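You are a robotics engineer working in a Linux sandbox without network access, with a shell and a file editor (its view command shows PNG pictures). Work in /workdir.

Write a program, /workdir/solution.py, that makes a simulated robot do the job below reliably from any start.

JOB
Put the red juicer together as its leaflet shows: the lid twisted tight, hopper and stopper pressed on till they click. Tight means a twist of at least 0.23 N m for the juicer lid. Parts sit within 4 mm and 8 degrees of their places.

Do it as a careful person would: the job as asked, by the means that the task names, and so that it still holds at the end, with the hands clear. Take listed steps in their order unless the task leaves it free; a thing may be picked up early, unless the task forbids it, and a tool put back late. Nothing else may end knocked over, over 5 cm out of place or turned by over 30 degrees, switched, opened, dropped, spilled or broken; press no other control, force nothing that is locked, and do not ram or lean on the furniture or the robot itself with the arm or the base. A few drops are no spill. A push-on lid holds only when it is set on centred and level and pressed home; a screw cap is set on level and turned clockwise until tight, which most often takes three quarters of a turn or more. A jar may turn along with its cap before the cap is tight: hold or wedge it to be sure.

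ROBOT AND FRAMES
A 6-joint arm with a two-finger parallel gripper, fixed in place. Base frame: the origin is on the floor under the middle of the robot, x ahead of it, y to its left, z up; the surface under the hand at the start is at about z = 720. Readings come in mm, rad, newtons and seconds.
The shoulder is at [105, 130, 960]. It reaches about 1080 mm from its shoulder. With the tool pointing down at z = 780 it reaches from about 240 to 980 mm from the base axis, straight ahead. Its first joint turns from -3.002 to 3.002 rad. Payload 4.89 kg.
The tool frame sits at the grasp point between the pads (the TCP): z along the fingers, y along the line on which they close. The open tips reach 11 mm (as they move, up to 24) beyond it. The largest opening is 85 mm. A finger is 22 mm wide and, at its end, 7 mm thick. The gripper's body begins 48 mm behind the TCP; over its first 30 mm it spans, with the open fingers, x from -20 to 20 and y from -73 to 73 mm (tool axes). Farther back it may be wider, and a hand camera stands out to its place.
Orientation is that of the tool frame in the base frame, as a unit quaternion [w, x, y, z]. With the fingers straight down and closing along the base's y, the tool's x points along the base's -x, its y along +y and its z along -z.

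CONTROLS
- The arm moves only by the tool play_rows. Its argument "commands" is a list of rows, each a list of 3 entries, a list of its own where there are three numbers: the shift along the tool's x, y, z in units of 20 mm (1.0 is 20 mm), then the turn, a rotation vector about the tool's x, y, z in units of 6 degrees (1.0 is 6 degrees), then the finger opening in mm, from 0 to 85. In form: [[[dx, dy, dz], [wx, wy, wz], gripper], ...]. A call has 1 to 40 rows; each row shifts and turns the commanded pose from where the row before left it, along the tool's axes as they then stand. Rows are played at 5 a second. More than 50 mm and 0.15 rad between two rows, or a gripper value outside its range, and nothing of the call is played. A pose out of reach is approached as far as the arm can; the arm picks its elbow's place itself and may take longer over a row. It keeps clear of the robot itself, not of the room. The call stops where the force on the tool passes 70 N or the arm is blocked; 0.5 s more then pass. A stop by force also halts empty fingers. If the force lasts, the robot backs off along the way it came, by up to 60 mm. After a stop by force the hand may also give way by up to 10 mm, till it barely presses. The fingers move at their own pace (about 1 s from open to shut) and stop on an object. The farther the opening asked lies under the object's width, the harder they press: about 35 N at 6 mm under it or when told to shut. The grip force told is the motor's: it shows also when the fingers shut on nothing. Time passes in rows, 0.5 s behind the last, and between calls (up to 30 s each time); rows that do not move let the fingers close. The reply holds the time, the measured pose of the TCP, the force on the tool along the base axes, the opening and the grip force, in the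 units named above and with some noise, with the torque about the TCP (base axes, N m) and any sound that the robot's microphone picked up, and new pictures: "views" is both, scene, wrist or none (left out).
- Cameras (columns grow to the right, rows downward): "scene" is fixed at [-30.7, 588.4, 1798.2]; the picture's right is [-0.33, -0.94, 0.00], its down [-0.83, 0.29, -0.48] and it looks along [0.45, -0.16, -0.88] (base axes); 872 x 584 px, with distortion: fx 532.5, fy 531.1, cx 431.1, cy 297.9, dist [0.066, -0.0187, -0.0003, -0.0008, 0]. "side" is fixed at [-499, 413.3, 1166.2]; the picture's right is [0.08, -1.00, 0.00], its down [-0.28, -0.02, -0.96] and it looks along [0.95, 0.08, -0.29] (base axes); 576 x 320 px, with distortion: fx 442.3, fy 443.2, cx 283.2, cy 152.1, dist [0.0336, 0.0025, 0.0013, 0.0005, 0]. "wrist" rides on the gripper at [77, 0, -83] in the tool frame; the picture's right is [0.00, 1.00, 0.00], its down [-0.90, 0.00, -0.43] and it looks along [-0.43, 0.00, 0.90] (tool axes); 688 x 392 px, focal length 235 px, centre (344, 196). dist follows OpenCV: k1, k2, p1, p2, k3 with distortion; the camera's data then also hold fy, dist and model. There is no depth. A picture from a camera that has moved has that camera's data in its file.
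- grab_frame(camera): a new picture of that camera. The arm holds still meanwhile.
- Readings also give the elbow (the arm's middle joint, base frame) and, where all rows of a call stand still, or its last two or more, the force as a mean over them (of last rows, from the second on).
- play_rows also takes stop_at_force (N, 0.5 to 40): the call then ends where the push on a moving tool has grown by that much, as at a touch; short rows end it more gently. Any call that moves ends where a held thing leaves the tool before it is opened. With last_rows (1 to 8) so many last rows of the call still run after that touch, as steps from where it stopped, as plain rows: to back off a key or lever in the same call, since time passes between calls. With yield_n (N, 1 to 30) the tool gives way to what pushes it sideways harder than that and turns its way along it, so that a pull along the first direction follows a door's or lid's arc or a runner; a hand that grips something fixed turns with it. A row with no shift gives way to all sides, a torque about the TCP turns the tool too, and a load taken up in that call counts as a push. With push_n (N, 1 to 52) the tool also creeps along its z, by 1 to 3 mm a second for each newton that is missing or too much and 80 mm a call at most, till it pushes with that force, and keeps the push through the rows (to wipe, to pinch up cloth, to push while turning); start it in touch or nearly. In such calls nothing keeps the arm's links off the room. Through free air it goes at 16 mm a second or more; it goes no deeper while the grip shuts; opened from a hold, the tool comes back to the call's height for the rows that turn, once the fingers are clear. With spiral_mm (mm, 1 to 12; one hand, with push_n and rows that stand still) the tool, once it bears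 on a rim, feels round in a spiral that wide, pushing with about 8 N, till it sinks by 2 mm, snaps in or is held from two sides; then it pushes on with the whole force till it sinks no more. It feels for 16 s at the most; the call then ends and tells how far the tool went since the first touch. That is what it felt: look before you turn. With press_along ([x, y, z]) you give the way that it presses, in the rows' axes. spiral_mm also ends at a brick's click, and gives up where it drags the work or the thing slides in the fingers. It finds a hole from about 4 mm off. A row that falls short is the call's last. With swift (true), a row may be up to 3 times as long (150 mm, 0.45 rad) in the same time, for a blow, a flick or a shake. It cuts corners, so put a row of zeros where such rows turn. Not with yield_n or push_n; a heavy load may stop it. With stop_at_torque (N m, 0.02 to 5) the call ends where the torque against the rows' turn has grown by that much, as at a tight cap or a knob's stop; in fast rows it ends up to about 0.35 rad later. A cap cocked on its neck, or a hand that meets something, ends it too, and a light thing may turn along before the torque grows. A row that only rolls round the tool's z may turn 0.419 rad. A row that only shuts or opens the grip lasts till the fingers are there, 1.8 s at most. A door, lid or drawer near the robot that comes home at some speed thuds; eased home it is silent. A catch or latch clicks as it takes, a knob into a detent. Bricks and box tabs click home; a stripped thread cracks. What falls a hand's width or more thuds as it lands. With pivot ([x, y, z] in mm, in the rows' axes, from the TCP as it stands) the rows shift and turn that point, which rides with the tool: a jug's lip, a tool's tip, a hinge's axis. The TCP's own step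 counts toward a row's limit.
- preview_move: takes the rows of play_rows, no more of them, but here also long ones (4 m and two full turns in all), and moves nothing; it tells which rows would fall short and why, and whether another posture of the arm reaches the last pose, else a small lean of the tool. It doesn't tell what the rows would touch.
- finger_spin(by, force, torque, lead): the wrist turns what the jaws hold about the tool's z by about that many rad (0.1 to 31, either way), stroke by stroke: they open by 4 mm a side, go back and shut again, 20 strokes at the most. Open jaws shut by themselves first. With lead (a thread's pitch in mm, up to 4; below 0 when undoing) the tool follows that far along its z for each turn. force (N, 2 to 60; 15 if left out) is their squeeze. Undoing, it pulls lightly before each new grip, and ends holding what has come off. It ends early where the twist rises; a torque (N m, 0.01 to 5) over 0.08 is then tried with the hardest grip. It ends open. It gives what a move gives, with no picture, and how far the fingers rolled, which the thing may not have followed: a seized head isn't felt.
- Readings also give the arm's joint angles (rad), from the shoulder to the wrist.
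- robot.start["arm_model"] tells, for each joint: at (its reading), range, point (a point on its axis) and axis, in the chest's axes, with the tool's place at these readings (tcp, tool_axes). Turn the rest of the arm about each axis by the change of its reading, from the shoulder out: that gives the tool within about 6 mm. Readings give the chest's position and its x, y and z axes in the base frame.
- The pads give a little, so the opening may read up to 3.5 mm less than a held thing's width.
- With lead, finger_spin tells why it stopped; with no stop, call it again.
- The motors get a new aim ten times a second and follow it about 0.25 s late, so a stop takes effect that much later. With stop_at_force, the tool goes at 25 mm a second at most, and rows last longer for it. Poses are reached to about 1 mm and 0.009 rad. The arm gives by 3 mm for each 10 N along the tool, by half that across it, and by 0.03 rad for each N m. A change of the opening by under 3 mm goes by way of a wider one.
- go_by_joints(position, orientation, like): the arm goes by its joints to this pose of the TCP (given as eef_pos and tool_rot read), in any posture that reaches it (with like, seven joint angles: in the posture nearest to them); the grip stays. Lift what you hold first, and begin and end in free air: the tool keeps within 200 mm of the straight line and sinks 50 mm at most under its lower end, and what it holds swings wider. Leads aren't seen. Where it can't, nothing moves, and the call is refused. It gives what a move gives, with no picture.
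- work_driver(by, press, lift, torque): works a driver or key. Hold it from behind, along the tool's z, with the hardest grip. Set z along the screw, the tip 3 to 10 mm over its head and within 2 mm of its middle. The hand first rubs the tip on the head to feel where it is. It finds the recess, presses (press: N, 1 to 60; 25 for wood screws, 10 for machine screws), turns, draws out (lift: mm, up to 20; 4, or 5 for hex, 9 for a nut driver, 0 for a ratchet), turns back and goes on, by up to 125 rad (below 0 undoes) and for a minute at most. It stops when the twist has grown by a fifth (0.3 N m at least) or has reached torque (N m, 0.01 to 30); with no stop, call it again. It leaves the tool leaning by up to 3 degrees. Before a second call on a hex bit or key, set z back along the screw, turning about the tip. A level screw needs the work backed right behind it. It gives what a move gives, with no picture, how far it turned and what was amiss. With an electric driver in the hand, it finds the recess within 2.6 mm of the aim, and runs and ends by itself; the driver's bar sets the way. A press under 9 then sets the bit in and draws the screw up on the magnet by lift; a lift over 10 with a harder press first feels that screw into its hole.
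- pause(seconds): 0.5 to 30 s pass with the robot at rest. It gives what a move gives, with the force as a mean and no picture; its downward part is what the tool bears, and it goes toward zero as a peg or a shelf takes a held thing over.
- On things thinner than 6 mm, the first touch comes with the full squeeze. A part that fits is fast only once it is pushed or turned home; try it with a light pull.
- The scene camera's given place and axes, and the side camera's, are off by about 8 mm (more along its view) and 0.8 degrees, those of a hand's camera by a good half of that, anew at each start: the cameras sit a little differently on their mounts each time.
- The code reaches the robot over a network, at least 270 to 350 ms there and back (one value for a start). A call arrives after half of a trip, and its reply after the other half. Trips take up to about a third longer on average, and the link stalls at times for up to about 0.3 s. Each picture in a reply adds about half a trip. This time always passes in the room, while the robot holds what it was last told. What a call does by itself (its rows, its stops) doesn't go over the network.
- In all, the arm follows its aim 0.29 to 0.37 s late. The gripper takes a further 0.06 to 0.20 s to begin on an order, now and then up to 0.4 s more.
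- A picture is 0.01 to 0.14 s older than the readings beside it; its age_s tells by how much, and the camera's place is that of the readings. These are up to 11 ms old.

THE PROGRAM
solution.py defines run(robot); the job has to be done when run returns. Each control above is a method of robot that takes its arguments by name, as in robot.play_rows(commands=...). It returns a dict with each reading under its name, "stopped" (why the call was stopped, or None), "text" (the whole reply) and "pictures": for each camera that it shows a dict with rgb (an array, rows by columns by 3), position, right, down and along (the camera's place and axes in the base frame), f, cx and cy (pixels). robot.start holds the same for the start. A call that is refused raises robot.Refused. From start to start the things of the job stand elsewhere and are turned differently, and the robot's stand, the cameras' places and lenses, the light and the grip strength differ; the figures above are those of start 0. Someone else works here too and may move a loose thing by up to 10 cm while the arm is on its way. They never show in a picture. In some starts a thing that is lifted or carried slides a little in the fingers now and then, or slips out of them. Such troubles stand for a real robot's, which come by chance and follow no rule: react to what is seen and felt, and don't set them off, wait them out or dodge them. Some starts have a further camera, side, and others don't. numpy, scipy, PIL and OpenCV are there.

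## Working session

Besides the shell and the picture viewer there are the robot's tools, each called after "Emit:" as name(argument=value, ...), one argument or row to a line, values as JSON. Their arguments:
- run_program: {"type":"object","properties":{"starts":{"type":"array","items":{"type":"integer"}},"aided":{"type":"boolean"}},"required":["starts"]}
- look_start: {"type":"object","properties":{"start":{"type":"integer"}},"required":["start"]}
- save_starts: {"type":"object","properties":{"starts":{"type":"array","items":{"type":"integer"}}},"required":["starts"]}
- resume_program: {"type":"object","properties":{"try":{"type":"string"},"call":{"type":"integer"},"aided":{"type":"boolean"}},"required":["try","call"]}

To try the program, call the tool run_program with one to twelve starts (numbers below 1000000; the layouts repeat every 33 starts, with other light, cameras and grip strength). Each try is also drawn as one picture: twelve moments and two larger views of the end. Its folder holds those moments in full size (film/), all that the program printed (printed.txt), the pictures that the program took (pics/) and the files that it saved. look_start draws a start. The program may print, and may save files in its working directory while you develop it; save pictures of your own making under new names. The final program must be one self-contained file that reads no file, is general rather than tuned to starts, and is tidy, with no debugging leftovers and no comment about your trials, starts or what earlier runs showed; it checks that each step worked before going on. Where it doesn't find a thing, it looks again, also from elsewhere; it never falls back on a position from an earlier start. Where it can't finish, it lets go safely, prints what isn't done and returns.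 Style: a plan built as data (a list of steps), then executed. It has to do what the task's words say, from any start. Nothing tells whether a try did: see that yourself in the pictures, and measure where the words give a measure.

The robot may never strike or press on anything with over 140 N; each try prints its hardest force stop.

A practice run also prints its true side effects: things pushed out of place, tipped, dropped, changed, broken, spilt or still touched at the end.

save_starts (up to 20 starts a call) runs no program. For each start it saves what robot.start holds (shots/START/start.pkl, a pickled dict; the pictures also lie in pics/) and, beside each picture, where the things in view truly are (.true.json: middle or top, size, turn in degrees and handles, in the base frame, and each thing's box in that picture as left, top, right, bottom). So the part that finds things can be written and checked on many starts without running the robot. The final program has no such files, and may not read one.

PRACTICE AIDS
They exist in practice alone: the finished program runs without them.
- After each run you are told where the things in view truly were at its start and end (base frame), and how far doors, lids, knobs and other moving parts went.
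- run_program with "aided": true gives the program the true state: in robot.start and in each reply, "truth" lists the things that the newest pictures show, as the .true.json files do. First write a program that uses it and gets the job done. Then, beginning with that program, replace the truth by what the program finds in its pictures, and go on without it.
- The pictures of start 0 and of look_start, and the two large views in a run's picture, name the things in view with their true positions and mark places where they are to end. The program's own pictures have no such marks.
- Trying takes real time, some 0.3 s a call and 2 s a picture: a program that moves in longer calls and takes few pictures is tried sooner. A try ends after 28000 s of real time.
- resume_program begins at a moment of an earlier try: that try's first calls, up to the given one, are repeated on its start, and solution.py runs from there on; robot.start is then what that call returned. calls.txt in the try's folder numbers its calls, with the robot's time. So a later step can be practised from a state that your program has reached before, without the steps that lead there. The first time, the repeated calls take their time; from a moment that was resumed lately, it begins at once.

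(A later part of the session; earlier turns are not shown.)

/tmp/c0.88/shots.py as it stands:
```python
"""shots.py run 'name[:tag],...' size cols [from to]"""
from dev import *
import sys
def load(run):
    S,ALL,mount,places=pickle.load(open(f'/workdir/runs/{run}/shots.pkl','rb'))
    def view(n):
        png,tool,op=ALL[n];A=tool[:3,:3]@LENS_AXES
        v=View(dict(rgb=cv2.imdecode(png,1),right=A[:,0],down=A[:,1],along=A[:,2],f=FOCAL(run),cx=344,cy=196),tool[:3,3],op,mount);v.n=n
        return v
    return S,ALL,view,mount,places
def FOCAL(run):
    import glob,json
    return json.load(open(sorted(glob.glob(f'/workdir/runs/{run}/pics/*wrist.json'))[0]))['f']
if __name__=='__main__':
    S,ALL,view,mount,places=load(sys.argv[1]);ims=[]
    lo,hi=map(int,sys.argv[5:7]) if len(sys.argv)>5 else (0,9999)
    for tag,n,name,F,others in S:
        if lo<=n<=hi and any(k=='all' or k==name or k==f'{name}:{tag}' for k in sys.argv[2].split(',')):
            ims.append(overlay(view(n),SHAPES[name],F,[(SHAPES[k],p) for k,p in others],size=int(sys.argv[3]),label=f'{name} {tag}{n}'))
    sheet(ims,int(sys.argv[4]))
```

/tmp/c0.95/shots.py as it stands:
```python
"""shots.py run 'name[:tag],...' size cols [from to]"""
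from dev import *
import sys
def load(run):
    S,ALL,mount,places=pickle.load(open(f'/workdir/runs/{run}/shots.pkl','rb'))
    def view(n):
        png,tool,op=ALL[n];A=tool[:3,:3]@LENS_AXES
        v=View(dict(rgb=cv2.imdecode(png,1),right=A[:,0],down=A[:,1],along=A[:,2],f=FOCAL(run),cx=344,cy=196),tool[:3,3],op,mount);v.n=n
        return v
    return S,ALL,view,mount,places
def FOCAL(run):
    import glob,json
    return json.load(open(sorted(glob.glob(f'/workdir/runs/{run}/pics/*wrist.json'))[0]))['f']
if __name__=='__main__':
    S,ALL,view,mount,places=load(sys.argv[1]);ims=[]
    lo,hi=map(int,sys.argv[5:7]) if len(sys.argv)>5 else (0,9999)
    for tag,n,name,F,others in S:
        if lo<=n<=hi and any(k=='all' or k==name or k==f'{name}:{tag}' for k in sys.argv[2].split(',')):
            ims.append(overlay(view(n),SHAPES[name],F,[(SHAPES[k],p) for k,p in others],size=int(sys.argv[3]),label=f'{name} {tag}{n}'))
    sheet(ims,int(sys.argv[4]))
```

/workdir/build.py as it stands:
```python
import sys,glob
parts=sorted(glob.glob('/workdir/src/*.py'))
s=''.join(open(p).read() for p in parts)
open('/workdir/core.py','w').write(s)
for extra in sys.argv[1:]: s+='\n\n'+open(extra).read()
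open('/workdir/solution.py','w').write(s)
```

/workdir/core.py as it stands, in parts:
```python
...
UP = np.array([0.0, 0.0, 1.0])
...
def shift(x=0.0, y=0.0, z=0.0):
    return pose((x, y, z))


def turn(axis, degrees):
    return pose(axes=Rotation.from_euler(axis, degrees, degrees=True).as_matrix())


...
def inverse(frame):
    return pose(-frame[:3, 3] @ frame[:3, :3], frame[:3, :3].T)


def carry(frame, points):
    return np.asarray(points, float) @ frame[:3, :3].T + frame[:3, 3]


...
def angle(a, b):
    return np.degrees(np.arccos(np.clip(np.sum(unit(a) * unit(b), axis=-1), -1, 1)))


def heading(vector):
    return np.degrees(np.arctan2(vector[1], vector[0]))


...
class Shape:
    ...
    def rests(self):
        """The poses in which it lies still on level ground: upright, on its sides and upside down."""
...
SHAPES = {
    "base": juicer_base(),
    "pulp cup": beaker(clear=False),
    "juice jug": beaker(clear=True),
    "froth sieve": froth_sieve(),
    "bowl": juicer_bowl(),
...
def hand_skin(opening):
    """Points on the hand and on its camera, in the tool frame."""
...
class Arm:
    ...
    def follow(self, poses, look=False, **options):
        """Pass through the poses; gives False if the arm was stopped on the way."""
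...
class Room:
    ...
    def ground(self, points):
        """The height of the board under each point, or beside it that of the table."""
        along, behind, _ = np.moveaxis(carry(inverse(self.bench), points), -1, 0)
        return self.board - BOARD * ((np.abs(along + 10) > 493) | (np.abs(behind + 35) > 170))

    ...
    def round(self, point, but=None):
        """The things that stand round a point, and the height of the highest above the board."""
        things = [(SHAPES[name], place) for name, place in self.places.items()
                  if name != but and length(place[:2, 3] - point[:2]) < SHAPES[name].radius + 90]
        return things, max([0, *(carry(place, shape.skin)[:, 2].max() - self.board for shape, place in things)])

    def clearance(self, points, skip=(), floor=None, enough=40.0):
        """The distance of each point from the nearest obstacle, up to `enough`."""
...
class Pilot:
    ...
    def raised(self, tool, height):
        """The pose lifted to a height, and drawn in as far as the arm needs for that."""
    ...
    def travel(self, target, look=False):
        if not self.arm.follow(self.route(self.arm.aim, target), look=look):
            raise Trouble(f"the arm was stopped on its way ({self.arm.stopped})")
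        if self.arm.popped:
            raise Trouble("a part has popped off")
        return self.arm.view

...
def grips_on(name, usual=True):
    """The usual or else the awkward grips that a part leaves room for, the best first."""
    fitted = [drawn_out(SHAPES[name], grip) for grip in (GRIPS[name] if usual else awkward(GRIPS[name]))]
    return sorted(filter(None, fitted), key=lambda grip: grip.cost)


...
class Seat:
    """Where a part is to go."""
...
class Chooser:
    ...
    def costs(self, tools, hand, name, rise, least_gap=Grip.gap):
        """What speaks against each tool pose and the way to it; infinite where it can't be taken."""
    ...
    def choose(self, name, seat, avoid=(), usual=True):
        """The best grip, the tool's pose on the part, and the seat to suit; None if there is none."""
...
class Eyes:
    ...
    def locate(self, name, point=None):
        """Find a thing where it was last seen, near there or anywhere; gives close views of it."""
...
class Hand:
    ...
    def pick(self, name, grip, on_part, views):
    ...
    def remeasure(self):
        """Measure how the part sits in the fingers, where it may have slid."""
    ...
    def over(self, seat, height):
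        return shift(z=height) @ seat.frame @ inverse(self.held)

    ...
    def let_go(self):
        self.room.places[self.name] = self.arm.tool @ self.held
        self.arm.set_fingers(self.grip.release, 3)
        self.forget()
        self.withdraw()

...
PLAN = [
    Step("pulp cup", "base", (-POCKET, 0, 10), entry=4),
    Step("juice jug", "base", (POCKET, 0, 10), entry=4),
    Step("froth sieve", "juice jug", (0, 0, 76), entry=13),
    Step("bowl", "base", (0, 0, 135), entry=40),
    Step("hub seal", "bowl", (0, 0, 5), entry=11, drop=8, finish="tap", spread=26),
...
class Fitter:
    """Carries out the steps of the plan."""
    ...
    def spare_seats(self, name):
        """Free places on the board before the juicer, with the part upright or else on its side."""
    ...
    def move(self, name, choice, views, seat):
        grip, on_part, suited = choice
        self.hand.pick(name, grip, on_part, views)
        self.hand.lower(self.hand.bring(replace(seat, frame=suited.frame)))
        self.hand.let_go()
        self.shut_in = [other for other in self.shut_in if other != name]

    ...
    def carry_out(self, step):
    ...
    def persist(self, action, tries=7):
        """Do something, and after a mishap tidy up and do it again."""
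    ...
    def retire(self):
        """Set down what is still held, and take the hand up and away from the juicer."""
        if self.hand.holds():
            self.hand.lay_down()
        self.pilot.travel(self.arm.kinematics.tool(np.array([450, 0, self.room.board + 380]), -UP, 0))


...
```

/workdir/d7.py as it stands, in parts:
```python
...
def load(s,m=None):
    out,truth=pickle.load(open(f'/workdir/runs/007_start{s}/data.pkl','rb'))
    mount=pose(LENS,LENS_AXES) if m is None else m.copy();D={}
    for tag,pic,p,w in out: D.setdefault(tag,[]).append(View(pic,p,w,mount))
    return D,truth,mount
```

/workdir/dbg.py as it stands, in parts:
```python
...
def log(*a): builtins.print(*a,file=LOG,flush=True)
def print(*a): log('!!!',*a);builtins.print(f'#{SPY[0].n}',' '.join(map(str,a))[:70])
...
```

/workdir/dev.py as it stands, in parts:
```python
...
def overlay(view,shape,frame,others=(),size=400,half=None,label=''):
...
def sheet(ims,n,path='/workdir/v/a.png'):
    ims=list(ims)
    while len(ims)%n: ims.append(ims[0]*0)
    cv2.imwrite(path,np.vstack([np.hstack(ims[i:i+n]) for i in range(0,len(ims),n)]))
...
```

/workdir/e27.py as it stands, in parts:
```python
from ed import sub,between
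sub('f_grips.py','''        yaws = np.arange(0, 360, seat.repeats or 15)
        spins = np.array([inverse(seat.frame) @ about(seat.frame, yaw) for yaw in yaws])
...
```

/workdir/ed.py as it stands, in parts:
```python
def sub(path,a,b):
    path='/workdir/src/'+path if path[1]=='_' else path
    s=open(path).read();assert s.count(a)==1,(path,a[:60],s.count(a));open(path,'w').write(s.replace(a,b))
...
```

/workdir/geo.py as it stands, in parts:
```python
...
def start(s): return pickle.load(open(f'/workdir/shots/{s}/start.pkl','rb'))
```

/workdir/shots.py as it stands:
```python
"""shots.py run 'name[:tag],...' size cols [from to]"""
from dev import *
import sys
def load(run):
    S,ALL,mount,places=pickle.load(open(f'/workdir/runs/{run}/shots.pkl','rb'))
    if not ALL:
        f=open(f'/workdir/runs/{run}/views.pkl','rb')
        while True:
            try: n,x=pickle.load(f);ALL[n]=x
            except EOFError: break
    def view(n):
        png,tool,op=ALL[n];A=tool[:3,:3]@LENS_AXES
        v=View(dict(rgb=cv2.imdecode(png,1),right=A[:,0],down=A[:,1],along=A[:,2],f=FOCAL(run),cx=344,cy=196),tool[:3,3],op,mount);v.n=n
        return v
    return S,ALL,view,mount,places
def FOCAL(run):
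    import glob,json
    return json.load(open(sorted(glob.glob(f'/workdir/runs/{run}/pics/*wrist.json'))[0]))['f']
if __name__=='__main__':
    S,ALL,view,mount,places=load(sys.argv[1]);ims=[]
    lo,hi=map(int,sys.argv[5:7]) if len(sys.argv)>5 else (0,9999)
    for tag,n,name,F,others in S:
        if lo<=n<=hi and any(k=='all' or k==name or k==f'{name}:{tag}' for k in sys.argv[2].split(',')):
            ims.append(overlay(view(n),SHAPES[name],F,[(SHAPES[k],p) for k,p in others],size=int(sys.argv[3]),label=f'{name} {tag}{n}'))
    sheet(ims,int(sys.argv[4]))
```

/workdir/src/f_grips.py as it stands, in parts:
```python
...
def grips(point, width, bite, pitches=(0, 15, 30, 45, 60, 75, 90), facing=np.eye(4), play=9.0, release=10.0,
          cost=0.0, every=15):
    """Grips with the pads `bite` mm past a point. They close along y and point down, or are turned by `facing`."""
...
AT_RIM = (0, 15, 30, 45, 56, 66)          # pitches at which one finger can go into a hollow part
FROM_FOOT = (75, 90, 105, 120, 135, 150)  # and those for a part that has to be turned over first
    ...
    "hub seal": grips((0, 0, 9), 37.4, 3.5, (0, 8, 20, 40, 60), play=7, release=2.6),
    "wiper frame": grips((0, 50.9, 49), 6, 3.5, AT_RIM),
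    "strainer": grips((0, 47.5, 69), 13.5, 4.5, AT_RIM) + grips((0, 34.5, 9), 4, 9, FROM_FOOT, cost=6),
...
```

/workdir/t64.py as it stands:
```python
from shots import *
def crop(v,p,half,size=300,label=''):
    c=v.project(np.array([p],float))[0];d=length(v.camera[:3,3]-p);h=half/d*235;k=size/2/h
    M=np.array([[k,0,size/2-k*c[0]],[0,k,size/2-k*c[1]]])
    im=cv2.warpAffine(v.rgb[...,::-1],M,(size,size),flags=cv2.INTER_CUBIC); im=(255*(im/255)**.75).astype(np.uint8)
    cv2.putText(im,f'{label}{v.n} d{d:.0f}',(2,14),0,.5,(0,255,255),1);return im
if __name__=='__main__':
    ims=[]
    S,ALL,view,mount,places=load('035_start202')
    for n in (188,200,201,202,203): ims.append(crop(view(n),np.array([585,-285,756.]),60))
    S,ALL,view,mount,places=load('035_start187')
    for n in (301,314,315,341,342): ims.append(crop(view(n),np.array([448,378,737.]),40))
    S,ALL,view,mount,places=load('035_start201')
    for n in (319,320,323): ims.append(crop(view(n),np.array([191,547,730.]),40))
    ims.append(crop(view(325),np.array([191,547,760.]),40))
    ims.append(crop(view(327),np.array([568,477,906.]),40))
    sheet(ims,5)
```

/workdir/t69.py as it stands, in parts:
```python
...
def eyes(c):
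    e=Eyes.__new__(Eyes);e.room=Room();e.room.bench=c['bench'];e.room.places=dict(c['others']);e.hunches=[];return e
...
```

```bash
cd /workdir; cat > e28.py <<'E'
from ed import sub,between
sub('f_grips.py','''grips((0, 50.9, 49), 6, 3.5, AT_RIM),''','''grips((0, 50.9, 49), 6, 3.5, AT_RIM) + grips((0, 50.9, 4), 6, 3.5, FROM_FOOT[2:], cost=9),''')
E
PYTHONPATH=. python3 e28.py; python3 build.py; cat mkres.py; cat ex_res.py | cut -c1-200; grep -n -B3 -A3 '===== stopper' runs/038_start218/log.txt | head -9 | cut -c1-100;  OMP_NUM_THREADS=1 timeout 200 python3 t78.py 'wiper frame' 3
```

```text
"""mkres.py run 'part' x y [tries] [nsteps] : build a solution that goes on from a lost part"""
import sys,pickle,os,numpy as np
S,ALL,mount,places=pickle.load(open(f'/workdir/runs/{sys.argv[1]}/shots.pkl','rb'))
name=sys.argv[2];places.pop(name,None)
tries=int(sys.argv[5]) if len(sys.argv)>5 else 1
n=int(sys.argv[6]) if len(sys.argv)>6 else 1
open('/workdir/ex_res.py','w').write(f'''
def _body(robot):
    f=Fitter(robot);f.arm.mount[:]=np.array({mount.tolist()})
    f.room.places={{k:np.array(v) for k,v in { {k:v.tolist() for k,v in places.items()} }.items()}}
    b=f.room.places['base'];f.room.bench=b if b[:2,1]@b[:2,3]>0 else about(b,180)
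    i=[s.part for s in PLAN].index({name!r});f.left[:]=PLAN[i:]
    try:
        f.eyes.locate({name!r},np.array([{sys.argv[3]},{sys.argv[4]},728.]))
        for st in PLAN[i:i+{n}]:
            f.persist(lambda:f.carry_out(st),{tries});f.left.pop(0);print('SEATED',st.part)
    except Trouble as t: print('FAIL',t)
    f.retire()
_run=_body
''')
os.system('python3 /workdir/build.py dbg.py ex_res.py')

def _body(robot):
    f=Fitter(robot);f.arm.mount[:]=np.array([[-0.006563706540522088, -0.9067258857950228, -0.42170953959530144, 82.02222340187463], [0.9999779928067061, -0.006358780155787399, -0.0018920404864376658, 
    f.room.places={k:np.array(v) for k,v in {'base': [[0.7063167276724028, 0.707895952912671, -7.746544033659337e-06, 500.7394472039289], [-0.7078959529549216, 0.7063167276367388, -7.111376778495936e-
    b=f.room.places['base'];f.room.bench=b if b[:2,1]@b[:2,3]>0 else about(b,180)
    i=[s.part for s in PLAN].index('auger');f.left[:]=PLAN[i:]
    try:
        f.eyes.locate('auger',np.array([557,618,728.]))
        for st in PLAN[i:i+1]:
            f.persist(lambda:f.carry_out(st),4);f.left.pop(0);print('SEATED',st.part)
    except Trouble as t: print('FAIL',t)
    f.retire()
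_run=_body
375-measure pusher 677.9,506.4,960.3 y-44 t0.0 0.77
376-SITS pusher True [ 0.8 -0.2  1. ] tilt 0.0 yaw 0.2 click False
377-SITS pusher True [ 0.8 -0.2  1. ] tilt 0.0 yaw 0.2 click False
378:===== stopper
379-  #221 play15P  [527.1,391.9,784.1]F[-0.4,0.3,-0.5] w84.9
380-  #222 play14P  [525.1,369.2,784.4]F[-0.1,0.0,0.6] w84.9
381-measure stopper 522.9,390.0,729.6 y-119 t68.1 0.17
--
389-!!! aside stopper
wiper frame  t0    000 000 18s
wiper frame  t90   000 000 11s
wiper frame  t180  111 111 22s
```

```bash
cd /workdir; cat > ex_lie3.py <<'E'
def _body(robot):
    f=Fitter(robot);f.persist(f.eyes.find_base,2);f.persist(f.take_stock,2)
    rng=np.random.default_rng(int(abs(robot.start['eef_pos'][0])*10)+int(robot.start['pictures']['wrist']['rgb'].sum())%1000)
    names=['stopper',*rng.choice(['froth sieve','strainer','hopper','lid','wiper frame'],2,replace=False)]
    for st in PLAN:
        name=st.part;sh=SHAPES[name];f.arm.clicked=False
        def lay():
            views=f.eyes.locate(name)
            if angle(f.room.places[name][:3,2],UP)>160: return f.room.places[name]
            for k in range(60):
                rest=min(sh.rests(),key=lambda r:abs(r[2,2]))
                spot=carry(f.room.bench,(rng.uniform(-330,330),rng.uniform(-160,-90),0))
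                F=shift(*spot[:2],f.room.ground(spot[None])[0])@turn('z',heading(spot)+rng.uniform(-50,50))@shift(*-carry(rest,sh.middle)[:2])@rest
                sk=carry(F,sh.skin)
                if f.room.clearance(sk,skip=(name,),floor=-np.inf).min()<8 or np.ptp(f.room.ground(sk))>0: continue
                for grip in grips_on(name):
                    frames=np.array([turn('z',y)@grip.frame for y in range(0,360,grip.every)])
                    a=f.chooser.costs(f.room.places[name]@frames,hand_skin(grip.opening),name,40)
                    b=f.chooser.costs(F@frames,hand_skin(grip.opening),name,40)
                    if np.isfinite(a.min()+b.min()):
                        F=F@turn('z',grip.every*(b.argmin()-a.argmin()))
                        f.hand.pick(name,grip,frames[a.argmin()],views);s=Seat(F,entry=4)
                        f.pilot.travel(f.hand.over(s,20),look=True);f.hand.remeasure()
                        f.arm.follow([shift(z=-22)@f.arm.aim],stop_at_force=4);f.hand.let_go()
                        views=f.eyes.locate(name)
                        for s in list(f.spare_seats(name))[:3]:
                            s=Seat(shift(*carry(s.frame,sh.middle)[:2],728)@sh.rests()[-1],entry=4)
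                            if c:=f.chooser.choose(name,s):
                                f.move(name,c,views,c[2]);return f.room.places[name]
                        print('harness: only laid',name);return f.room.places[name]
            print('harness: no way',name)
        try:
            if name in names:
                f.persist(f.clear_ahead,3);F=f.persist(lay,3);f.hand.failed=[]
                if F is not None:
                    m=carry(F,sh.middle);print('laid',name,np.round(carry(inverse(f.room.bench),m)[:2]),'t',round(angle(F[:3,2],UP)));log('   at',np.round(m))
                    f.pilot.travel(f.pilot.raised(f.arm.aim,f.room.board+200));f.room.places.pop(name)
                    try: f.eyes.locate(name,m*(1,1,0)+f.room.board*UP+np.r_[rng.normal(0,50,2),0]);print('seen t',round(angle(f.room.places[name][:3,2],UP)))
                    except Trouble as t: print('NOT FOUND',name);f.room.places[name]=F
            f.persist(lambda:f.carry_out(st),4);f.left.pop(0)
        except Trouble as t:
            print('FAIL',t)
            if name not in ('auger','pusher','froth sieve','wiper frame'): break
            f.left.pop(0)
    f.retire()
_run=_body
E
python3 build.py dbg.py ex_lie3.py
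```

```text
(no output)
```

Emit:
run_program(
  starts=[218,211,212,214,215,217,219,221],
)

```text
start 218: the program ran to its end; ended at 1104 s after 282 calls; force stops 0; side effects: none; picture: runs/039_start218/film.png
truly, at the start (base frame, mm): juice jug middle [878.0, 250.0, 772.0], turned 138.0 degrees; pulp cup middle [885.0, 511.0, 770.0], turned -85.0 degrees; froth sieve middle [750.0, 241.0, 739.0], turned -46.0 degrees; juicer bowl middle [506.0, 771.0, 762.0], turned -45.0 degrees; hub seal middle [616.0, 254.0, 725.0], turned -160.0 degrees; wiper frame middle [298.0, 721.0, 754.0], turned 55.0 degrees; strainer cone middle [938.0, 115.0, 765.0], turned -124.0 degrees; juicer auger middle [436.0, 467.0, 762.0], turned -135.0 degrees; food pusher middle [329.0, 476.0, 741.0], turned -36.0 degrees; juicer lid middle [416.0, 635.0, 770.0], turned -45.0 degrees; feed hopper middle [948.0, 387.0, 750.0], turned 32.0 degrees; drip stopper middle [728.0, 593.0, 739.0], turned 174.0 degrees; packing ring middle [653.0, 342.0, 733.0], turned 135.0 degrees
truly, at the end (base frame, mm): juice jug middle [759.0, 426.0, 782.0], turned 135.0 degrees; pulp cup middle [597.0, 589.0, 782.0], turned 135.0 degrees; froth sieve middle [759.0, 426.0, 825.0], turned -44.0 degrees; juicer bowl middle [679.0, 506.0, 897.0], turned -44.0 degrees; hub seal middle [678.0, 507.0, 873.0], turned -159.0 degrees; wiper frame middle [678.0, 507.0, 894.0], turned 58.0 degrees; strainer cone middle [678.0, 507.0, 905.0], turned -123.0 degrees; juicer auger middle [677.0, 508.0, 912.0], turned -155.0 degrees; food pusher middle [678.0, 507.0, 1003.0], turned 89.0 degrees; juicer lid middle [678.0, 507.0, 962.0], turned 124.0 degrees; feed hopper middle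 [678.0, 507.0, 1012.0], turned -61.0 degrees; drip stopper middle [747.0, 440.0, 886.0], turned -50.0 degrees
#19 aside stopper
#172 laid lid [-361. -125.] t 180
#179 seen t 180
#181 aside lid
#226 harness: only laid hopper
#226 laid hopper [-139. -138.] t 61
#233 seen t 62
#265 harness: no way stopper

start 211: the program ran to its end; ended at 3609 s after 542 calls; force stops 0; side effects: none; picture: runs/039_start211/film.png
truly, at the start (base frame, mm): juice jug middle [725.0, 232.0, 772.0], turned -90.0 degrees; pulp cup middle [866.0, 114.0, 772.0], turned -134.0 degrees; froth sieve middle [714.0, 88.0, 739.0], turned 131.0 degrees; juicer bowl middle [400.0, 736.0, 762.0], turned -45.0 degrees; hub seal middle [398.0, 378.0, 733.0], turned -134.0 degrees; wiper frame middle [178.0, 771.0, 754.0], turned -130.0 degrees; strainer cone middle [808.0, 334.0, 765.0], turned -45.0 degrees; juicer auger middle [429.0, 310.0, 759.0], turned 53.0 degrees; food pusher middle [323.0, 664.0, 772.0], turned -14.0 degrees; juicer lid middle [233.0, 526.0, 770.0], turned 48.0 degrees; feed hopper middle [945.0, 253.0, 750.0], turned 145.0 degrees; drip stopper middle [305.0, 457.0, 739.0], turned -122.0 degrees; juicer base middle [571.0, 472.0, 815.0], turned -45.0 degrees; oak board middle [540.0, 455.0, 724.0], turned -45.0 degrees; packing ring middle [547.0, 306.0, 733.0], turned 135.0 degrees
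truly, at the end (base frame, mm): juice jug middle [653.0, 391.0, 782.0], turned -45.0 degrees; pulp cup middle [490.0, 552.0, 782.0], turned 136.0 degrees; froth sieve middle [653.0, 391.0, 825.0], turned -46.0 degrees; juicer bowl middle [572.0, 471.0, 897.0], turned -45.0 degrees; hub seal middle [571.0, 472.0, 873.0], turned -131.0 degrees; wiper frame middle [570.0, 473.0, 894.0], turned -134.0 degrees; strainer cone middle [428.0, 404.0, 765.0], turned -92.0 degrees; juicer auger middle [428.0, 310.0, 759.0], turned 54.0 degrees; food pusher middle [323.0, 664.0, 772.0], turned -14.0 degrees; juicer lid middle [233.0, 526.0, 770.0], turned 48.0 degrees; feed hopper middle [945.0, 253.0, 750.0], turned 145.0 degrees; drip stopper middle [305.0, 457.0, 739.0], turned -122.0 degrees
truly, parts that move: brown box back bottom flap turns from 90 (shut) to 0 (open) degrees: 0 at the start, 0 to 0 on the way, 0 at the end
#37 the arm was stopped on its way (stopped in row 34: the held thing left
#52 the arm was stopped on its way (stopped in row 16: the held thing left
#91 harness: only laid froth sieve
#91 laid froth sieve [ -81. -169.] t 10
#98 seen t 11
#198 the strainer does not go into its place
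#232 the arm was stopped on its way (stopped in row 12: the held thing left
#282 the strainer is nowhere to be seen
#327 laid strainer [ -54. -148.] t 177
#380 seen t 177
#382 aside strainer
#387 the fingers missed the strainer
#445 the strainer is nowhere to be seen
#490 the strainer is nowhere to be seen
#537 aside strainer
#540 the fingers met something on their way to the strainer
#541 FAIL the fingers met something on their way to the strainer

start 212: the program ran to its end; ended at 924 s after 260 calls; force stops 0; side effects: none; picture: runs/039_start212/film.png
truly, at the start (base frame, mm): juice jug middle [431.0, 422.0, 772.0], turned -101.0 degrees; pulp cup middle [878.0, 319.0, 772.0], turned 35.0 degrees; froth sieve middle [512.0, 177.0, 731.0], turned 146.0 degrees; juicer bowl middle [400.0, 736.0, 762.0], turned -45.0 degrees; hub seal middle [654.0, 630.0, 725.0], turned -70.0 degrees; wiper frame middle [186.0, 800.0, 754.0], turned -39.0 degrees; strainer cone middle [795.0, 460.0, 763.0], turned -137.0 degrees; juicer auger middle [174.0, 638.0, 762.0], turned 89.0 degrees; food pusher middle [246.0, 435.0, 764.0], turned -115.0 degrees; juicer lid middle [310.0, 600.0, 770.0], turned -45.0 degrees; feed hopper middle [936.0, 216.0, 750.0], turned -57.0 degrees; drip stopper middle [702.0, 172.0, 739.0], turned 17.0 degrees
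truly, at the end (base frame, mm): juice jug middle [653.0, 391.0, 782.0], turned 135.0 degrees; pulp cup middle [490.0, 554.0, 782.0], turned -45.0 degrees; froth sieve middle [654.0, 392.0, 825.0], turned 135.0 degrees; juicer bowl middle [573.0, 471.0, 897.0], turned -44.0 degrees; hub seal middle [571.0, 472.0, 873.0], turned -68.0 degrees; wiper frame middle [571.0, 474.0, 894.0], turned -41.0 degrees; strainer cone middle [572.0, 473.0, 905.0], turned -136.0 degrees; juicer auger middle [571.0, 472.0, 912.0], turned 89.0 degrees; food pusher middle [571.0, 472.0, 1003.0], turned -115.0 degrees; juicer lid middle [571.0, 472.0, 961.0], turned -135.0 degrees; feed hopper middle [571.0, 472.0, 1012.0], turned -59.0 degrees; drip stopper middle [640.0, 405.0, 886.0], turned 123.0 degrees
truly, parts that move: brown box left bottom flap turns from 90 (shut) to 0 (open) degrees: 0 at the start, 0 to 0 on the way, 0 at the end; brown box back bottom flap turns from 90 (shut) to 0 (open) degrees: 0 at the start, 0 to 0 on the way, 0 at the end
#17 aside hub seal
#73 harness: only laid froth sieve
#73 laid froth sieve [  38. -206.] t 11
#80 seen t 11
#204 harness: only laid hopper
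#204 laid hopper [-237. -138.] t 61
#211 seen t 61
#243 harness: no way stopper

start 214: the program ran to its end; ended at 1124 s after 304 calls; force stops 0; side effects: none; picture: runs/039_start214/film.png
truly, at the start (base frame, mm): juice jug middle [742.0, 586.0, 770.0], turned 117.0 degrees; pulp cup middle [675.0, 221.0, 772.0], turned -72.0 degrees; froth sieve middle [731.0, 428.0, 739.0], turned 166.0 degrees; juicer bowl middle [364.0, 842.0, 762.0], turned -45.0 degrees; hub seal middle [237.0, 488.0, 725.0], turned 95.0 degrees; wiper frame middle [122.0, 878.0, 754.0], turned 31.0 degrees; strainer cone middle [943.0, 429.0, 757.0], turned -137.0 degrees; juicer auger middle [284.0, 418.0, 754.0], turned 94.0 degrees; food pusher middle [444.0, 434.0, 772.0], turned 102.0 degrees; juicer lid middle [175.0, 669.0, 770.0], turned 173.0 degrees; feed hopper middle [847.0, 320.0, 750.0], turned -123.0 degrees; drip stopper middle [405.0, 364.0, 731.0], turned -138.0 degrees
truly, at the end (base frame, mm): juice jug middle [617.0, 497.0, 782.0], turned 135.0 degrees; pulp cup middle [455.0, 659.0, 782.0], turned 136.0 degrees; froth sieve middle [617.0, 497.0, 825.0], turned -45.0 degrees; juicer bowl middle [538.0, 577.0, 897.0], turned -44.0 degrees; hub seal middle [536.0, 578.0, 873.0], turned 96.0 degrees; wiper frame middle [536.0, 577.0, 894.0], turned 34.0 degrees; strainer cone middle [537.0, 579.0, 905.0], turned -132.0 degrees; juicer auger middle [536.0, 578.0, 912.0], turned 85.0 degrees; food pusher middle [536.0, 578.0, 1003.0], turned 117.0 degrees; juicer lid middle [536.0, 578.0, 961.0], turned 106.0 degrees; feed hopper middle [536.0, 578.0, 1012.0], turned -62.0 degrees; drip stopper middle [605.0, 511.0, 886.0],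 turned -77.0 degrees
#33 the juice jug is no longer where it was
#169 laid lid [ 320. -126.] t 180
#176 seen t 180
#178 aside lid
#237 laid hopper [ 300. -139.] t 179
#244 seen t 179
#246 aside hopper
#286 harness: no way stopper

start 215: the program ran to its end; ended at 1077 s after 313 calls; force stops 0; side effects: none; picture: runs/039_start215/film.png
truly, at the start (base frame, mm): juice jug middle [723.0, 328.0, 772.0], turned 73.0 degrees; pulp cup middle [802.0, 119.0, 772.0], turned -172.0 degrees; froth sieve middle [553.0, 211.0, 739.0], turned -44.0 degrees; juicer bowl middle [364.0, 771.0, 762.0], turned -45.0 degrees; hub seal middle [307.0, 428.0, 729.0], turned -80.0 degrees; wiper frame middle [82.0, 773.0, 753.0], turned -170.0 degrees; strainer cone middle [737.0, 548.0, 761.0], turned 99.0 degrees; juicer auger middle [199.0, 469.0, 754.0], turned 87.0 degrees; food pusher middle [462.0, 378.0, 772.0], turned 58.0 degrees; juicer lid middle [274.0, 635.0, 770.0], turned -45.0 degrees; feed hopper middle [967.0, 292.0, 747.0], turned -91.0 degrees; drip stopper middle [829.0, 433.0, 731.0], turned 163.0 degrees; juicer base middle [536.0, 508.0, 815.0], turned -45.0 degrees; packing ring middle [511.0, 342.0, 733.0], turned 135.0 degrees; oak board middle [504.0, 490.0, 724.0], turned -45.0 degrees
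truly, at the end (base frame, mm): juice jug middle [617.0, 425.0, 782.0], turned -44.0 degrees; pulp cup middle [454.0, 589.0, 782.0], turned 135.0 degrees; froth sieve middle [617.0, 424.0, 825.0], turned -45.0 degrees; juicer bowl middle [537.0, 506.0, 897.0], turned -45.0 degrees; wiper frame middle [536.0, 509.0, 894.0], turned -4.0 degrees; strainer cone middle [536.0, 508.0, 905.0], turned 100.0 degrees; juicer auger middle [536.0, 508.0, 912.0], turned 87.0 degrees; food pusher middle [536.0, 507.0, 1003.0], turned 13.0 degrees; juicer lid middle [535.0, 508.0, 961.0], turned -134.0 degrees; feed hopper middle [535.0, 508.0, 1012.0], turned 82.0 degrees; drip stopper middle [603.0, 440.0, 886.0], turned -107.0 degrees
#114 laid wiper frame [ 300. -136.] t 179
#121 seen t 0
#210 the hopper sits badly in the fingers
#241 laid hopper [-300. -139.] t 180
#248 seen t 178
#250 aside hopper
#294 harness: no way stopper

start 217: the program ran to its end; ended at 1176 s after 314 calls; force stops 0; side effects: none; picture: runs/039_start217/film.png
truly, at the start (base frame, mm): juice jug middle [649.0, 342.0, 772.0], turned -24.0 degrees; pulp cup middle [725.0, 263.0, 772.0], turned 53.0 degrees; froth sieve middle [532.0, 292.0, 739.0], turned -45.0 degrees; juicer bowl middle [306.0, 788.0, 762.0], turned 148.0 degrees; hub seal middle [694.0, 419.0, 733.0], turned -76.0 degrees; wiper frame middle [42.0, 780.0, 754.0], turned -162.0 degrees; strainer cone middle [598.0, 168.0, 765.0], turned 137.0 degrees; juicer auger middle [370.0, 364.0, 759.0], turned -59.0 degrees; food pusher middle [629.0, 651.0, 764.0], turned 89.0 degrees; juicer lid middle [254.0, 479.0, 769.0], turned -4.0 degrees; feed hopper middle [892.0, 264.0, 750.0], turned -74.0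 degrees; drip stopper middle [416.0, 445.0, 739.0], turned 40.0 degrees; packing ring middle [476.0, 377.0, 733.0], turned 135.0 degrees
truly, at the end (base frame, mm): juice jug middle [583.0, 461.0, 782.0], turned -45.0 degrees; pulp cup middle [420.0, 623.0, 782.0], turned -45.0 degrees; froth sieve middle [584.0, 461.0, 825.0], turned -45.0 degrees; juicer bowl middle [502.0, 541.0, 897.0], turned -45.0 degrees; wiper frame middle [502.0, 544.0, 894.0], turned -157.0 degrees; strainer cone middle [501.0, 542.0, 905.0], turned 136.0 degrees; juicer auger middle [501.0, 543.0, 912.0], turned -54.0 degrees; food pusher middle [501.0, 543.0, 1003.0], turned 119.0 degrees; juicer lid middle [501.0, 543.0, 961.0], turned 158.0 degrees; feed hopper middle [501.0, 543.0, 1012.0], turned -10.0 degrees; drip stopper middle [568.0, 474.0, 886.0], turned 100.0 degrees
#169 laid lid [ 322. -126.] t 180
#176 seen t 180
#178 aside lid
#241 laid hopper [ 301. -139.] t 180
#248 seen t 180
#250 aside hopper
#294 harness: no way stopper

start 219: the program ran to its end; ended at 1018 s after 283 calls; force stops 0; side effects: none; picture: runs/039_start219/film.png
truly, at the start (base frame, mm): juice jug middle [498.0, 108.0, 764.0], turned 164.0 degrees; pulp cup middle [691.0, 74.0, 772.0], turned 73.0 degrees; froth sieve middle [391.0, 217.0, 731.0], turned -49.0 degrees; juicer bowl middle [329.0, 736.0, 762.0], turned -45.0 degrees; hub seal middle [622.0, 520.0, 733.0], turned 26.0 degrees; wiper frame middle [81.0, 787.0, 752.0], turned -174.0 degrees; strainer cone middle [722.0, 464.0, 763.0], turned 129.0 degrees; juicer auger middle [270.0, 400.0, 760.0], turned -121.0 degrees; food pusher middle [578.0, 217.0, 772.0], turned -134.0 degrees; juicer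 lid middle [212.0, 530.0, 770.0], turned 144.0 degrees; feed hopper middle [873.0, 184.0, 750.0], turned 80.0 degrees; drip stopper middle [324.0, 615.0, 739.0], turned -137.0 degrees; packing ring middle [476.0, 306.0, 733.0], turned 135.0 degrees; juicer base middle [501.0, 472.0, 815.0], turned -45.0 degrees
truly, at the end (base frame, mm): juice jug middle [582.0, 391.0, 782.0], turned 135.0 degrees; pulp cup middle [420.0, 554.0, 782.0], turned -44.0 degrees; froth sieve middle [583.0, 391.0, 825.0], turned 134.0 degrees; juicer bowl middle [502.0, 471.0, 897.0], turned -44.0 degrees; hub seal middle [500.0, 473.0, 873.0], turned 27.0 degrees; wiper frame middle [501.0, 472.0, 894.0], turned -172.0 degrees; strainer cone middle [501.0, 473.0, 905.0], turned 129.0 degrees; juicer auger middle [501.0, 472.0, 912.0], turned -114.0 degrees; food pusher middle [500.0, 472.0, 1003.0], turned -133.0 degrees; juicer lid middle [501.0, 472.0, 962.0], turned 57.0 degrees; feed hopper middle [501.0, 472.0, 1012.0], turned -47.0 degrees; drip stopper middle [570.0, 405.0, 886.0], turned -76.0 degrees
#60 harness: only laid froth sieve
#60 laid froth sieve [ 124. -184.] t 0
#67 seen t 0
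#210 laid hopper [-320. -139.] t 180
#217 seen t 180
#219 aside hopper
#262 harness: no way stopper

start 221: the program ran to its end; ended at 1103 s after 304 calls; force stops 0; side effects: none; picture: runs/039_start221/film.png
truly, at the start (base frame, mm): juice jug middle [411.0, 387.0, 770.0], turned -180.0 degrees; pulp cup middle [660.0, 211.0, 772.0], turned -119.0 degrees; froth sieve middle [733.0, 313.0, 739.0], turned 171.0 degrees; juicer bowl middle [364.0, 842.0, 762.0], turned -45.0 degrees; hub seal middle [268.0, 499.0, 725.0], turned 117.0 degrees; wiper frame middle [104.0, 779.0, 754.0], turned 73.0 degrees; strainer cone middle [781.0, 457.0, 765.0], turned -53.0 degrees; juicer auger middle [335.0, 454.0, 758.0], turned 161.0 degrees; food pusher middle [722.0, 671.0, 741.0], turned 138.0 degrees; juicer lid middle [202.0, 628.0, 770.0], turned -114.0 degrees; feed hopper middle [890.0, 233.0, 747.0], turned 25.0 degrees; drip stopper middle [653.0, 338.0, 739.0], turned 135.0 degrees; packing ring middle [511.0, 412.0, 733.0], turned 135.0 degrees; juicer base middle [536.0, 578.0, 815.0], turned -45.0 degrees; oak board middle [504.0, 561.0, 724.0], turned -45.0 degrees
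truly, at the end (base frame, mm): juice jug middle [617.0, 496.0, 782.0], turned 135.0 degrees; pulp cup middle [455.0, 660.0, 782.0], turned 136.0 degrees; froth sieve middle [618.0, 496.0, 825.0], turned 135.0 degrees; juicer bowl middle [538.0, 577.0, 897.0], turned -46.0 degrees; hub seal middle [536.0, 578.0, 873.0], turned 116.0 degrees; wiper frame middle [537.0, 578.0, 894.0], turned 98.0 degrees; strainer cone middle [535.0, 578.0, 905.0], turned -54.0 degrees; juicer auger middle [536.0, 578.0, 912.0], turned 144.0 degrees; food pusher middle [536.0, 579.0, 1003.0], turned 101.0 degrees; juicer lid middle [536.0, 578.0, 961.0], turned 156.0 degrees; feed hopper middle [536.0, 578.0, 1012.0], turned 70.0 degrees; drip stopper middle [603.0, 510.0, 886.0], turned -135.0 degrees
#19 aside pusher
#134 laid wiper frame [ 400. -136.] t 179
#141 seen t 0
#235 laid hopper [ 400. -139.] t 179
#242 seen t 180
#244 aside hopper
#286 harness: no way stopper
```

```bash
cd /workdir; python3 build.py; awk '/#19[0-9] /,/#200 /' runs/039_start211/log.txt | grep -v route| cut -c1-130 | head -14; awk '/#232 /,0' runs/039_start211/log.txt | grep -E '^(measure|pick|lower|!!!|inhand)|#38[4-7] |#5(39|40) ' | cut -c1-110 | head -70; cat > t79.py <<'E'
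from t64 import *
S,ALL,view,mount,places=load('039_start211');ims=[]
for tag,n,name,F,o in S:
    if name=='strainer' and n in (379,380,383,385) and (tag=='m' or n==385): ims.append(overlay(view(n),SHAPES[name],F,(),375,label=f'{tag}{n}'))
ims=ims[:4]
S,ALL,view,mount,places=load('039_start215');w=[s for s in S if s[2]=='wiper frame' and s[0]=='m']
print([(s[1],round(angle(s[3][:3,2],UP))) for s in w])
for s in (w[1],w[3],w[4],[s for s in w if s[1]==121][0]): ims.append(crop(view(s[1]),carry(s[3],SHAPES[s[2]].middle),75,375))
sheet(ims,4)
E
python3 t79.py
```

```text
  #190 play2P  [665.0,130.9,818.2]F[1.2,0.4,6.8] w3.2
inhand [1.1,1.1,-1.7]r[-1.4,-4.7,-0.3] at 688.2,161.9,810.3 y120 t178.9 0.34
  #191 play2P  [664.1,132.1,821.2]F[0.1,-0.3,-1.0] w3.2
inhand [0.7,0.9,-0.6]r[-1.2,-5.5,-0.3] at 687.2,162.7,812.1 y120 t179.2 0.35
  #192 play2 stop6 [664.5,133.1,818.9]F[0.0,-0.2,0.5] w3.2
  #193 play2 stop6 [664.4,132.2,819.7]F[0.3,-0.1,-1.1] w3.2
  #194 play2 stop6 [663.4,132.4,819.4]F[0.8,-0.8,-0.7] w3.2
  #195 play2P stop5 [663.6,133.2,818.3]F[0.7,0.5,-0.2] w3.2 stopped in row 1: FORCE
inhand [0.7,0.7,-0.1]r[-0.9,-5.7,-0.3] at 686.5,163.7,808.5 y120 t179.6 0.36
  #196 play8 push10 spir4 [666.4,129.9,819.3]F[-3.2,4.9,11.8]T[0.31,0.22,-0.01] w2.7 the tool went since the first touch: [2.7, -3
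  #197 play2P  [666.3,129.6,819.3]F[-3.1,3.7,10.4]T[0.29,0.21,0.01] w2.7
inhand [0.8,0.3,1.0]r[-1.2,-5.9,-0.3] at 688.5,160.2,808.4 y120 t180.0 0.32
  #198 play2P  [667.2,128.3,822.5]F[-0.2,-0.2,-0.5] w2.7
inhand [1.1,0.4,0.9]r[-0.9,-6.8,-0.3] at 689.5,159.0,811.5 y120 t178.4 0.32
!!! the arm was stopped on its way (stopped in row 12: the held thing left the tool; the commanded pose is now
measure strainer 424.8,406.1,808.0 y-158 t176.0 0.26
measure strainer 424.8,406.1,808.0 y-158 t176.0 0.24
measure strainer 427.3,406.5,803.3 y133 t179.4 0.29
measure strainer 427.3,406.5,803.3 y133 t179.4 0.27
measure strainer 426.2,403.3,810.9 y127 t175.9 0.27
measure strainer 426.2,403.3,810.9 y127 t175.9 0.25
!!! the strainer is nowhere to be seen
measure strainer 426.5,406.3,801.4 y129 t179.0 0.29
measure strainer 426.5,406.3,801.4 y129 t179.0 0.27
measure strainer 425.6,405.0,809.1 y126 t176.8 0.22
measure strainer 427.6,404.9,804.6 y126 t178.2 0.38
measure strainer 428.8,403.8,801.6 y126 t177.1 0.37
!!! laid strainer [ -54. -148.] t 177
measure strainer 426.7,406.7,805.2 y180 t179.0 0.29
measure strainer 426.7,406.7,805.2 y180 t179.0 0.3
measure strainer 425.7,405.9,802.0 y136 t178.1 0.31
measure strainer 425.7,405.9,802.0 y136 t178.1 0.28
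measure strainer 425.7,407.0,806.9 y142 t178.4 0.28
measure strainer 427.7,405.1,804.6 y142 t178.3 0.38
measure strainer 428.8,404.2,802.1 y142 t177.3 0.41
!!! seen t 177
measure strainer 429.0,403.6,802.0 y142 t177.0 0.4
!!! aside strainer
pick strainer w4 pitch135 roll26
measure strainer 429.2,403.9,802.4 y142 t177.2 0.38
  #384 play1 stop6 [416.5,368.5,817.4]F[0.0,0.6,0.2] w22.0
  #385 play2P stop6 [423.4,368.0,809.1]F[-0.2,-0.6,-0.4] w22.0
  #386 play4  [423.3,366.6,810.3]F[-0.1,-3.6,4.7]T[-0.38,-0.03,0.0] w7.9
  #387 play3  [422.8,365.7,811.2]F[-0.7,0.2,-0.5] w21.9
!!! the fingers missed the strainer
measure strainer 429.2,403.9,802.4 y142 t177.2 0.33
measure strainer 425.7,405.0,804.4 y-168 t178.9 0.32
measure strainer 425.7,405.0,804.4 y-168 t178.9 0.3
measure strainer 425.1,404.8,800.9 y152 t178.6 0.28
measure strainer 425.1,404.8,800.9 y152 t178.6 0.3
measure strainer 424.3,402.3,811.3 y117 t176.0 0.32
measure strainer 424.3,402.3,811.3 y117 t176.0 0.34
!!! the strainer is nowhere to be seen
measure strainer 425.1,404.4,802.6 y144 t178.3 0.31
measure strainer 425.1,404.4,802.6 y144 t178.3 0.29
measure strainer 425.5,401.6,810.4 y153 t176.0 0.3
measure strainer 425.5,401.6,810.4 y153 t176.0 0.32
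!!! the strainer is nowhere to be seen
measure strainer 423.3,403.7,811.6 y-175 t176.3 0.31
measure strainer 423.3,403.7,811.6 y-175 t176.3 0.31
measure strainer 425.0,405.9,806.8 y127 t178.4 0.31
measure strainer 426.5,403.7,804.5 y127 t178.5 0.38
measure strainer 427.3,402.2,802.3 y127 t177.3 0.37
!!! aside strainer
pick strainer w4 pitch135 roll-43
measure strainer 427.3,402.2,802.3 y127 t177.3 0.32
  #539 play1 stop6 [449.8,361.4,826.7]F[0.2,-0.2,0.1] w22.1 stopped in row 1: FORCE
  #540 play2P  [449.8,361.5,826.9]F[0.8,0.5,0.4] w22.1
!!! the fingers met something on their way to the strainer
!!! FAIL the fingers met something on their way to the strainer
[(92, 8), (93, 8), (94, 8), (103, 90), (104, 90), (105, 90), (118, 0), (119, 0), (120, 0), (121, 0), (122, 0), (123, 0), (124, 0), (136, 0), (137, 0)]
```

View /workdir/v/a.png

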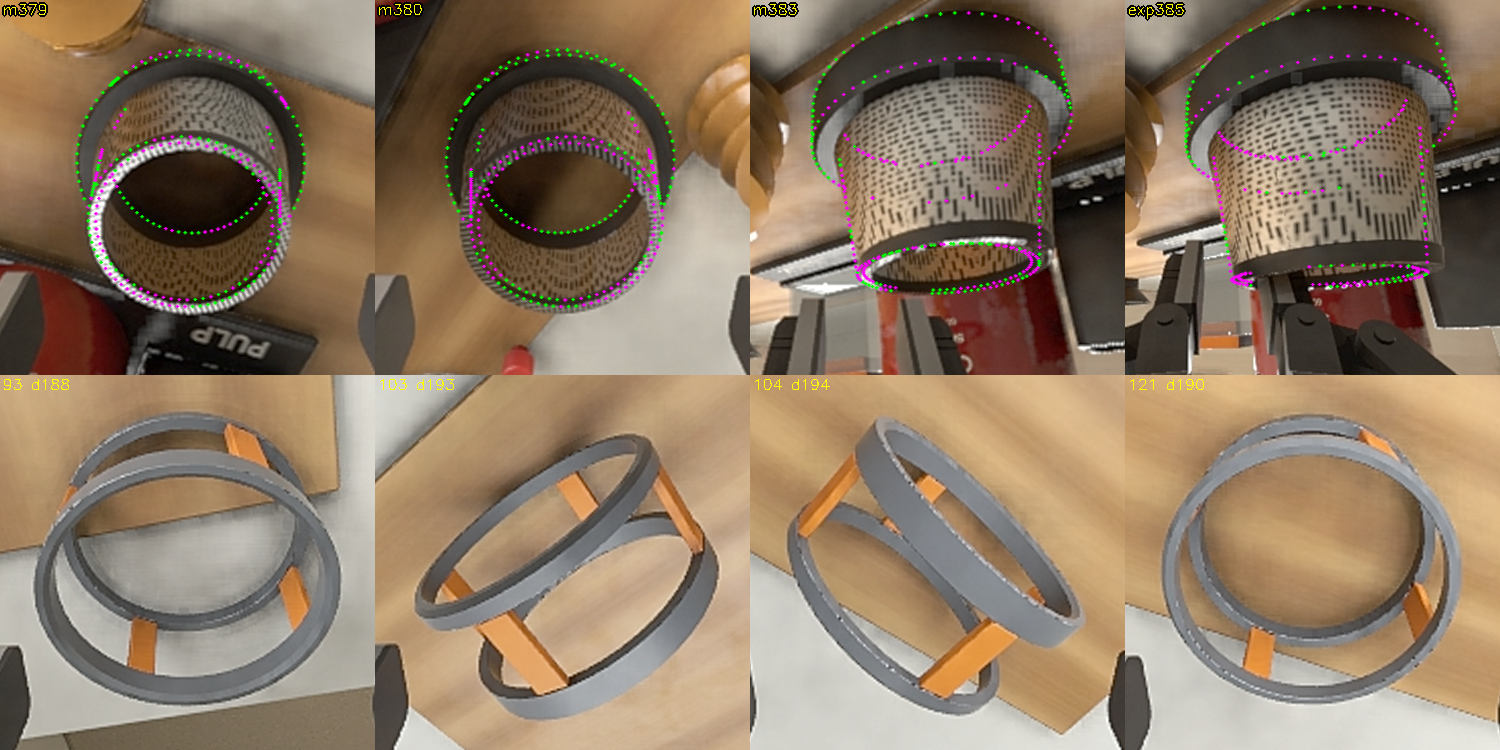

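```bash
cd /workdir && ls && wc -l src/*.py solution.py && python3 build.py && awk 'length>120' solution.py | head; diff <(cat solution.py) <(cat solution_safe.py) | wc -l
```

```text
ba.py
build.py
collect.py
core.py
core_old.py
d7.py
dbg.py
dev.py
e1.py
e10.py
e11.py
e12.py
e13.py
e14.py
e15.py
e16.py
e17.py
e18.py
e19.py
e2.py
e20.py
e21.py
e22.py
e23.py
e24.py
e25.py
e26.py
e27.py
e28.py
e3.py
e4.py
e5.py
e6.py
e7.py
e8.py
e9.py
ed.py
ex1.py
ex_close.py
ex_err.py
ex_job.py
ex_lie.py
ex_lie2.py
ex_lie3.py
ex_res.py
fake.py
fit7.pkl
geo.py
lg.sh
lie_cases.pkl
log.txt
m2.py
mkres.py
o1.txt
o2.txt
pics
prof.py
runs
shots
shots.py
show.py
solution.py
solution_safe.py
src
src_019
src_024
src_025
src_030
src_031
src_032
src_036
src_038
start0
t1.py
t10.py
t11.py
t12.py
t13.py
t14.py
t15.py
t16.py
t17.py
t18.py
t19.py
t2.py
t20.py
t21.py
t22.py
t23.py
t24.py
t25.py
t26.py
t27.py
t3.py
t30.py
t31.py
t32.py
t33.py
t34.py
t35.py
t36.py
t37.py
t38.py
t39.py
t4.py
t40.py
t41.py
t42.py
t43.py
t44.py
t45.py
t46.py
t47.py
t48.py
t49.py
t5.py
t50.py
t51.py
t52.py
t53.py
t54.py
t55.py
t56.py
t57.py
t58.py
t6.py
t60.py
t61.py
t62.py
t63.py
t64.py
t65.py
t66.py
t67.py
t68.py
t69.py
t7.py
t70.py
t71.py
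t72.py
t73.py
t74.py
t75.py
t76.py
t77.py
t78.py
t79.py
t8.py
t9.py
tr.py
v
   348 src/a_shapes.py
   179 src/b_sight.py
   177 src/c_find.py
   172 src/d_arm.py
   203 src/e_room.py
   165 src/f_grips.py
   205 src/g_eyes.py
   439 src/h_job.py
  1888 solution.py
  3776 total
141
```

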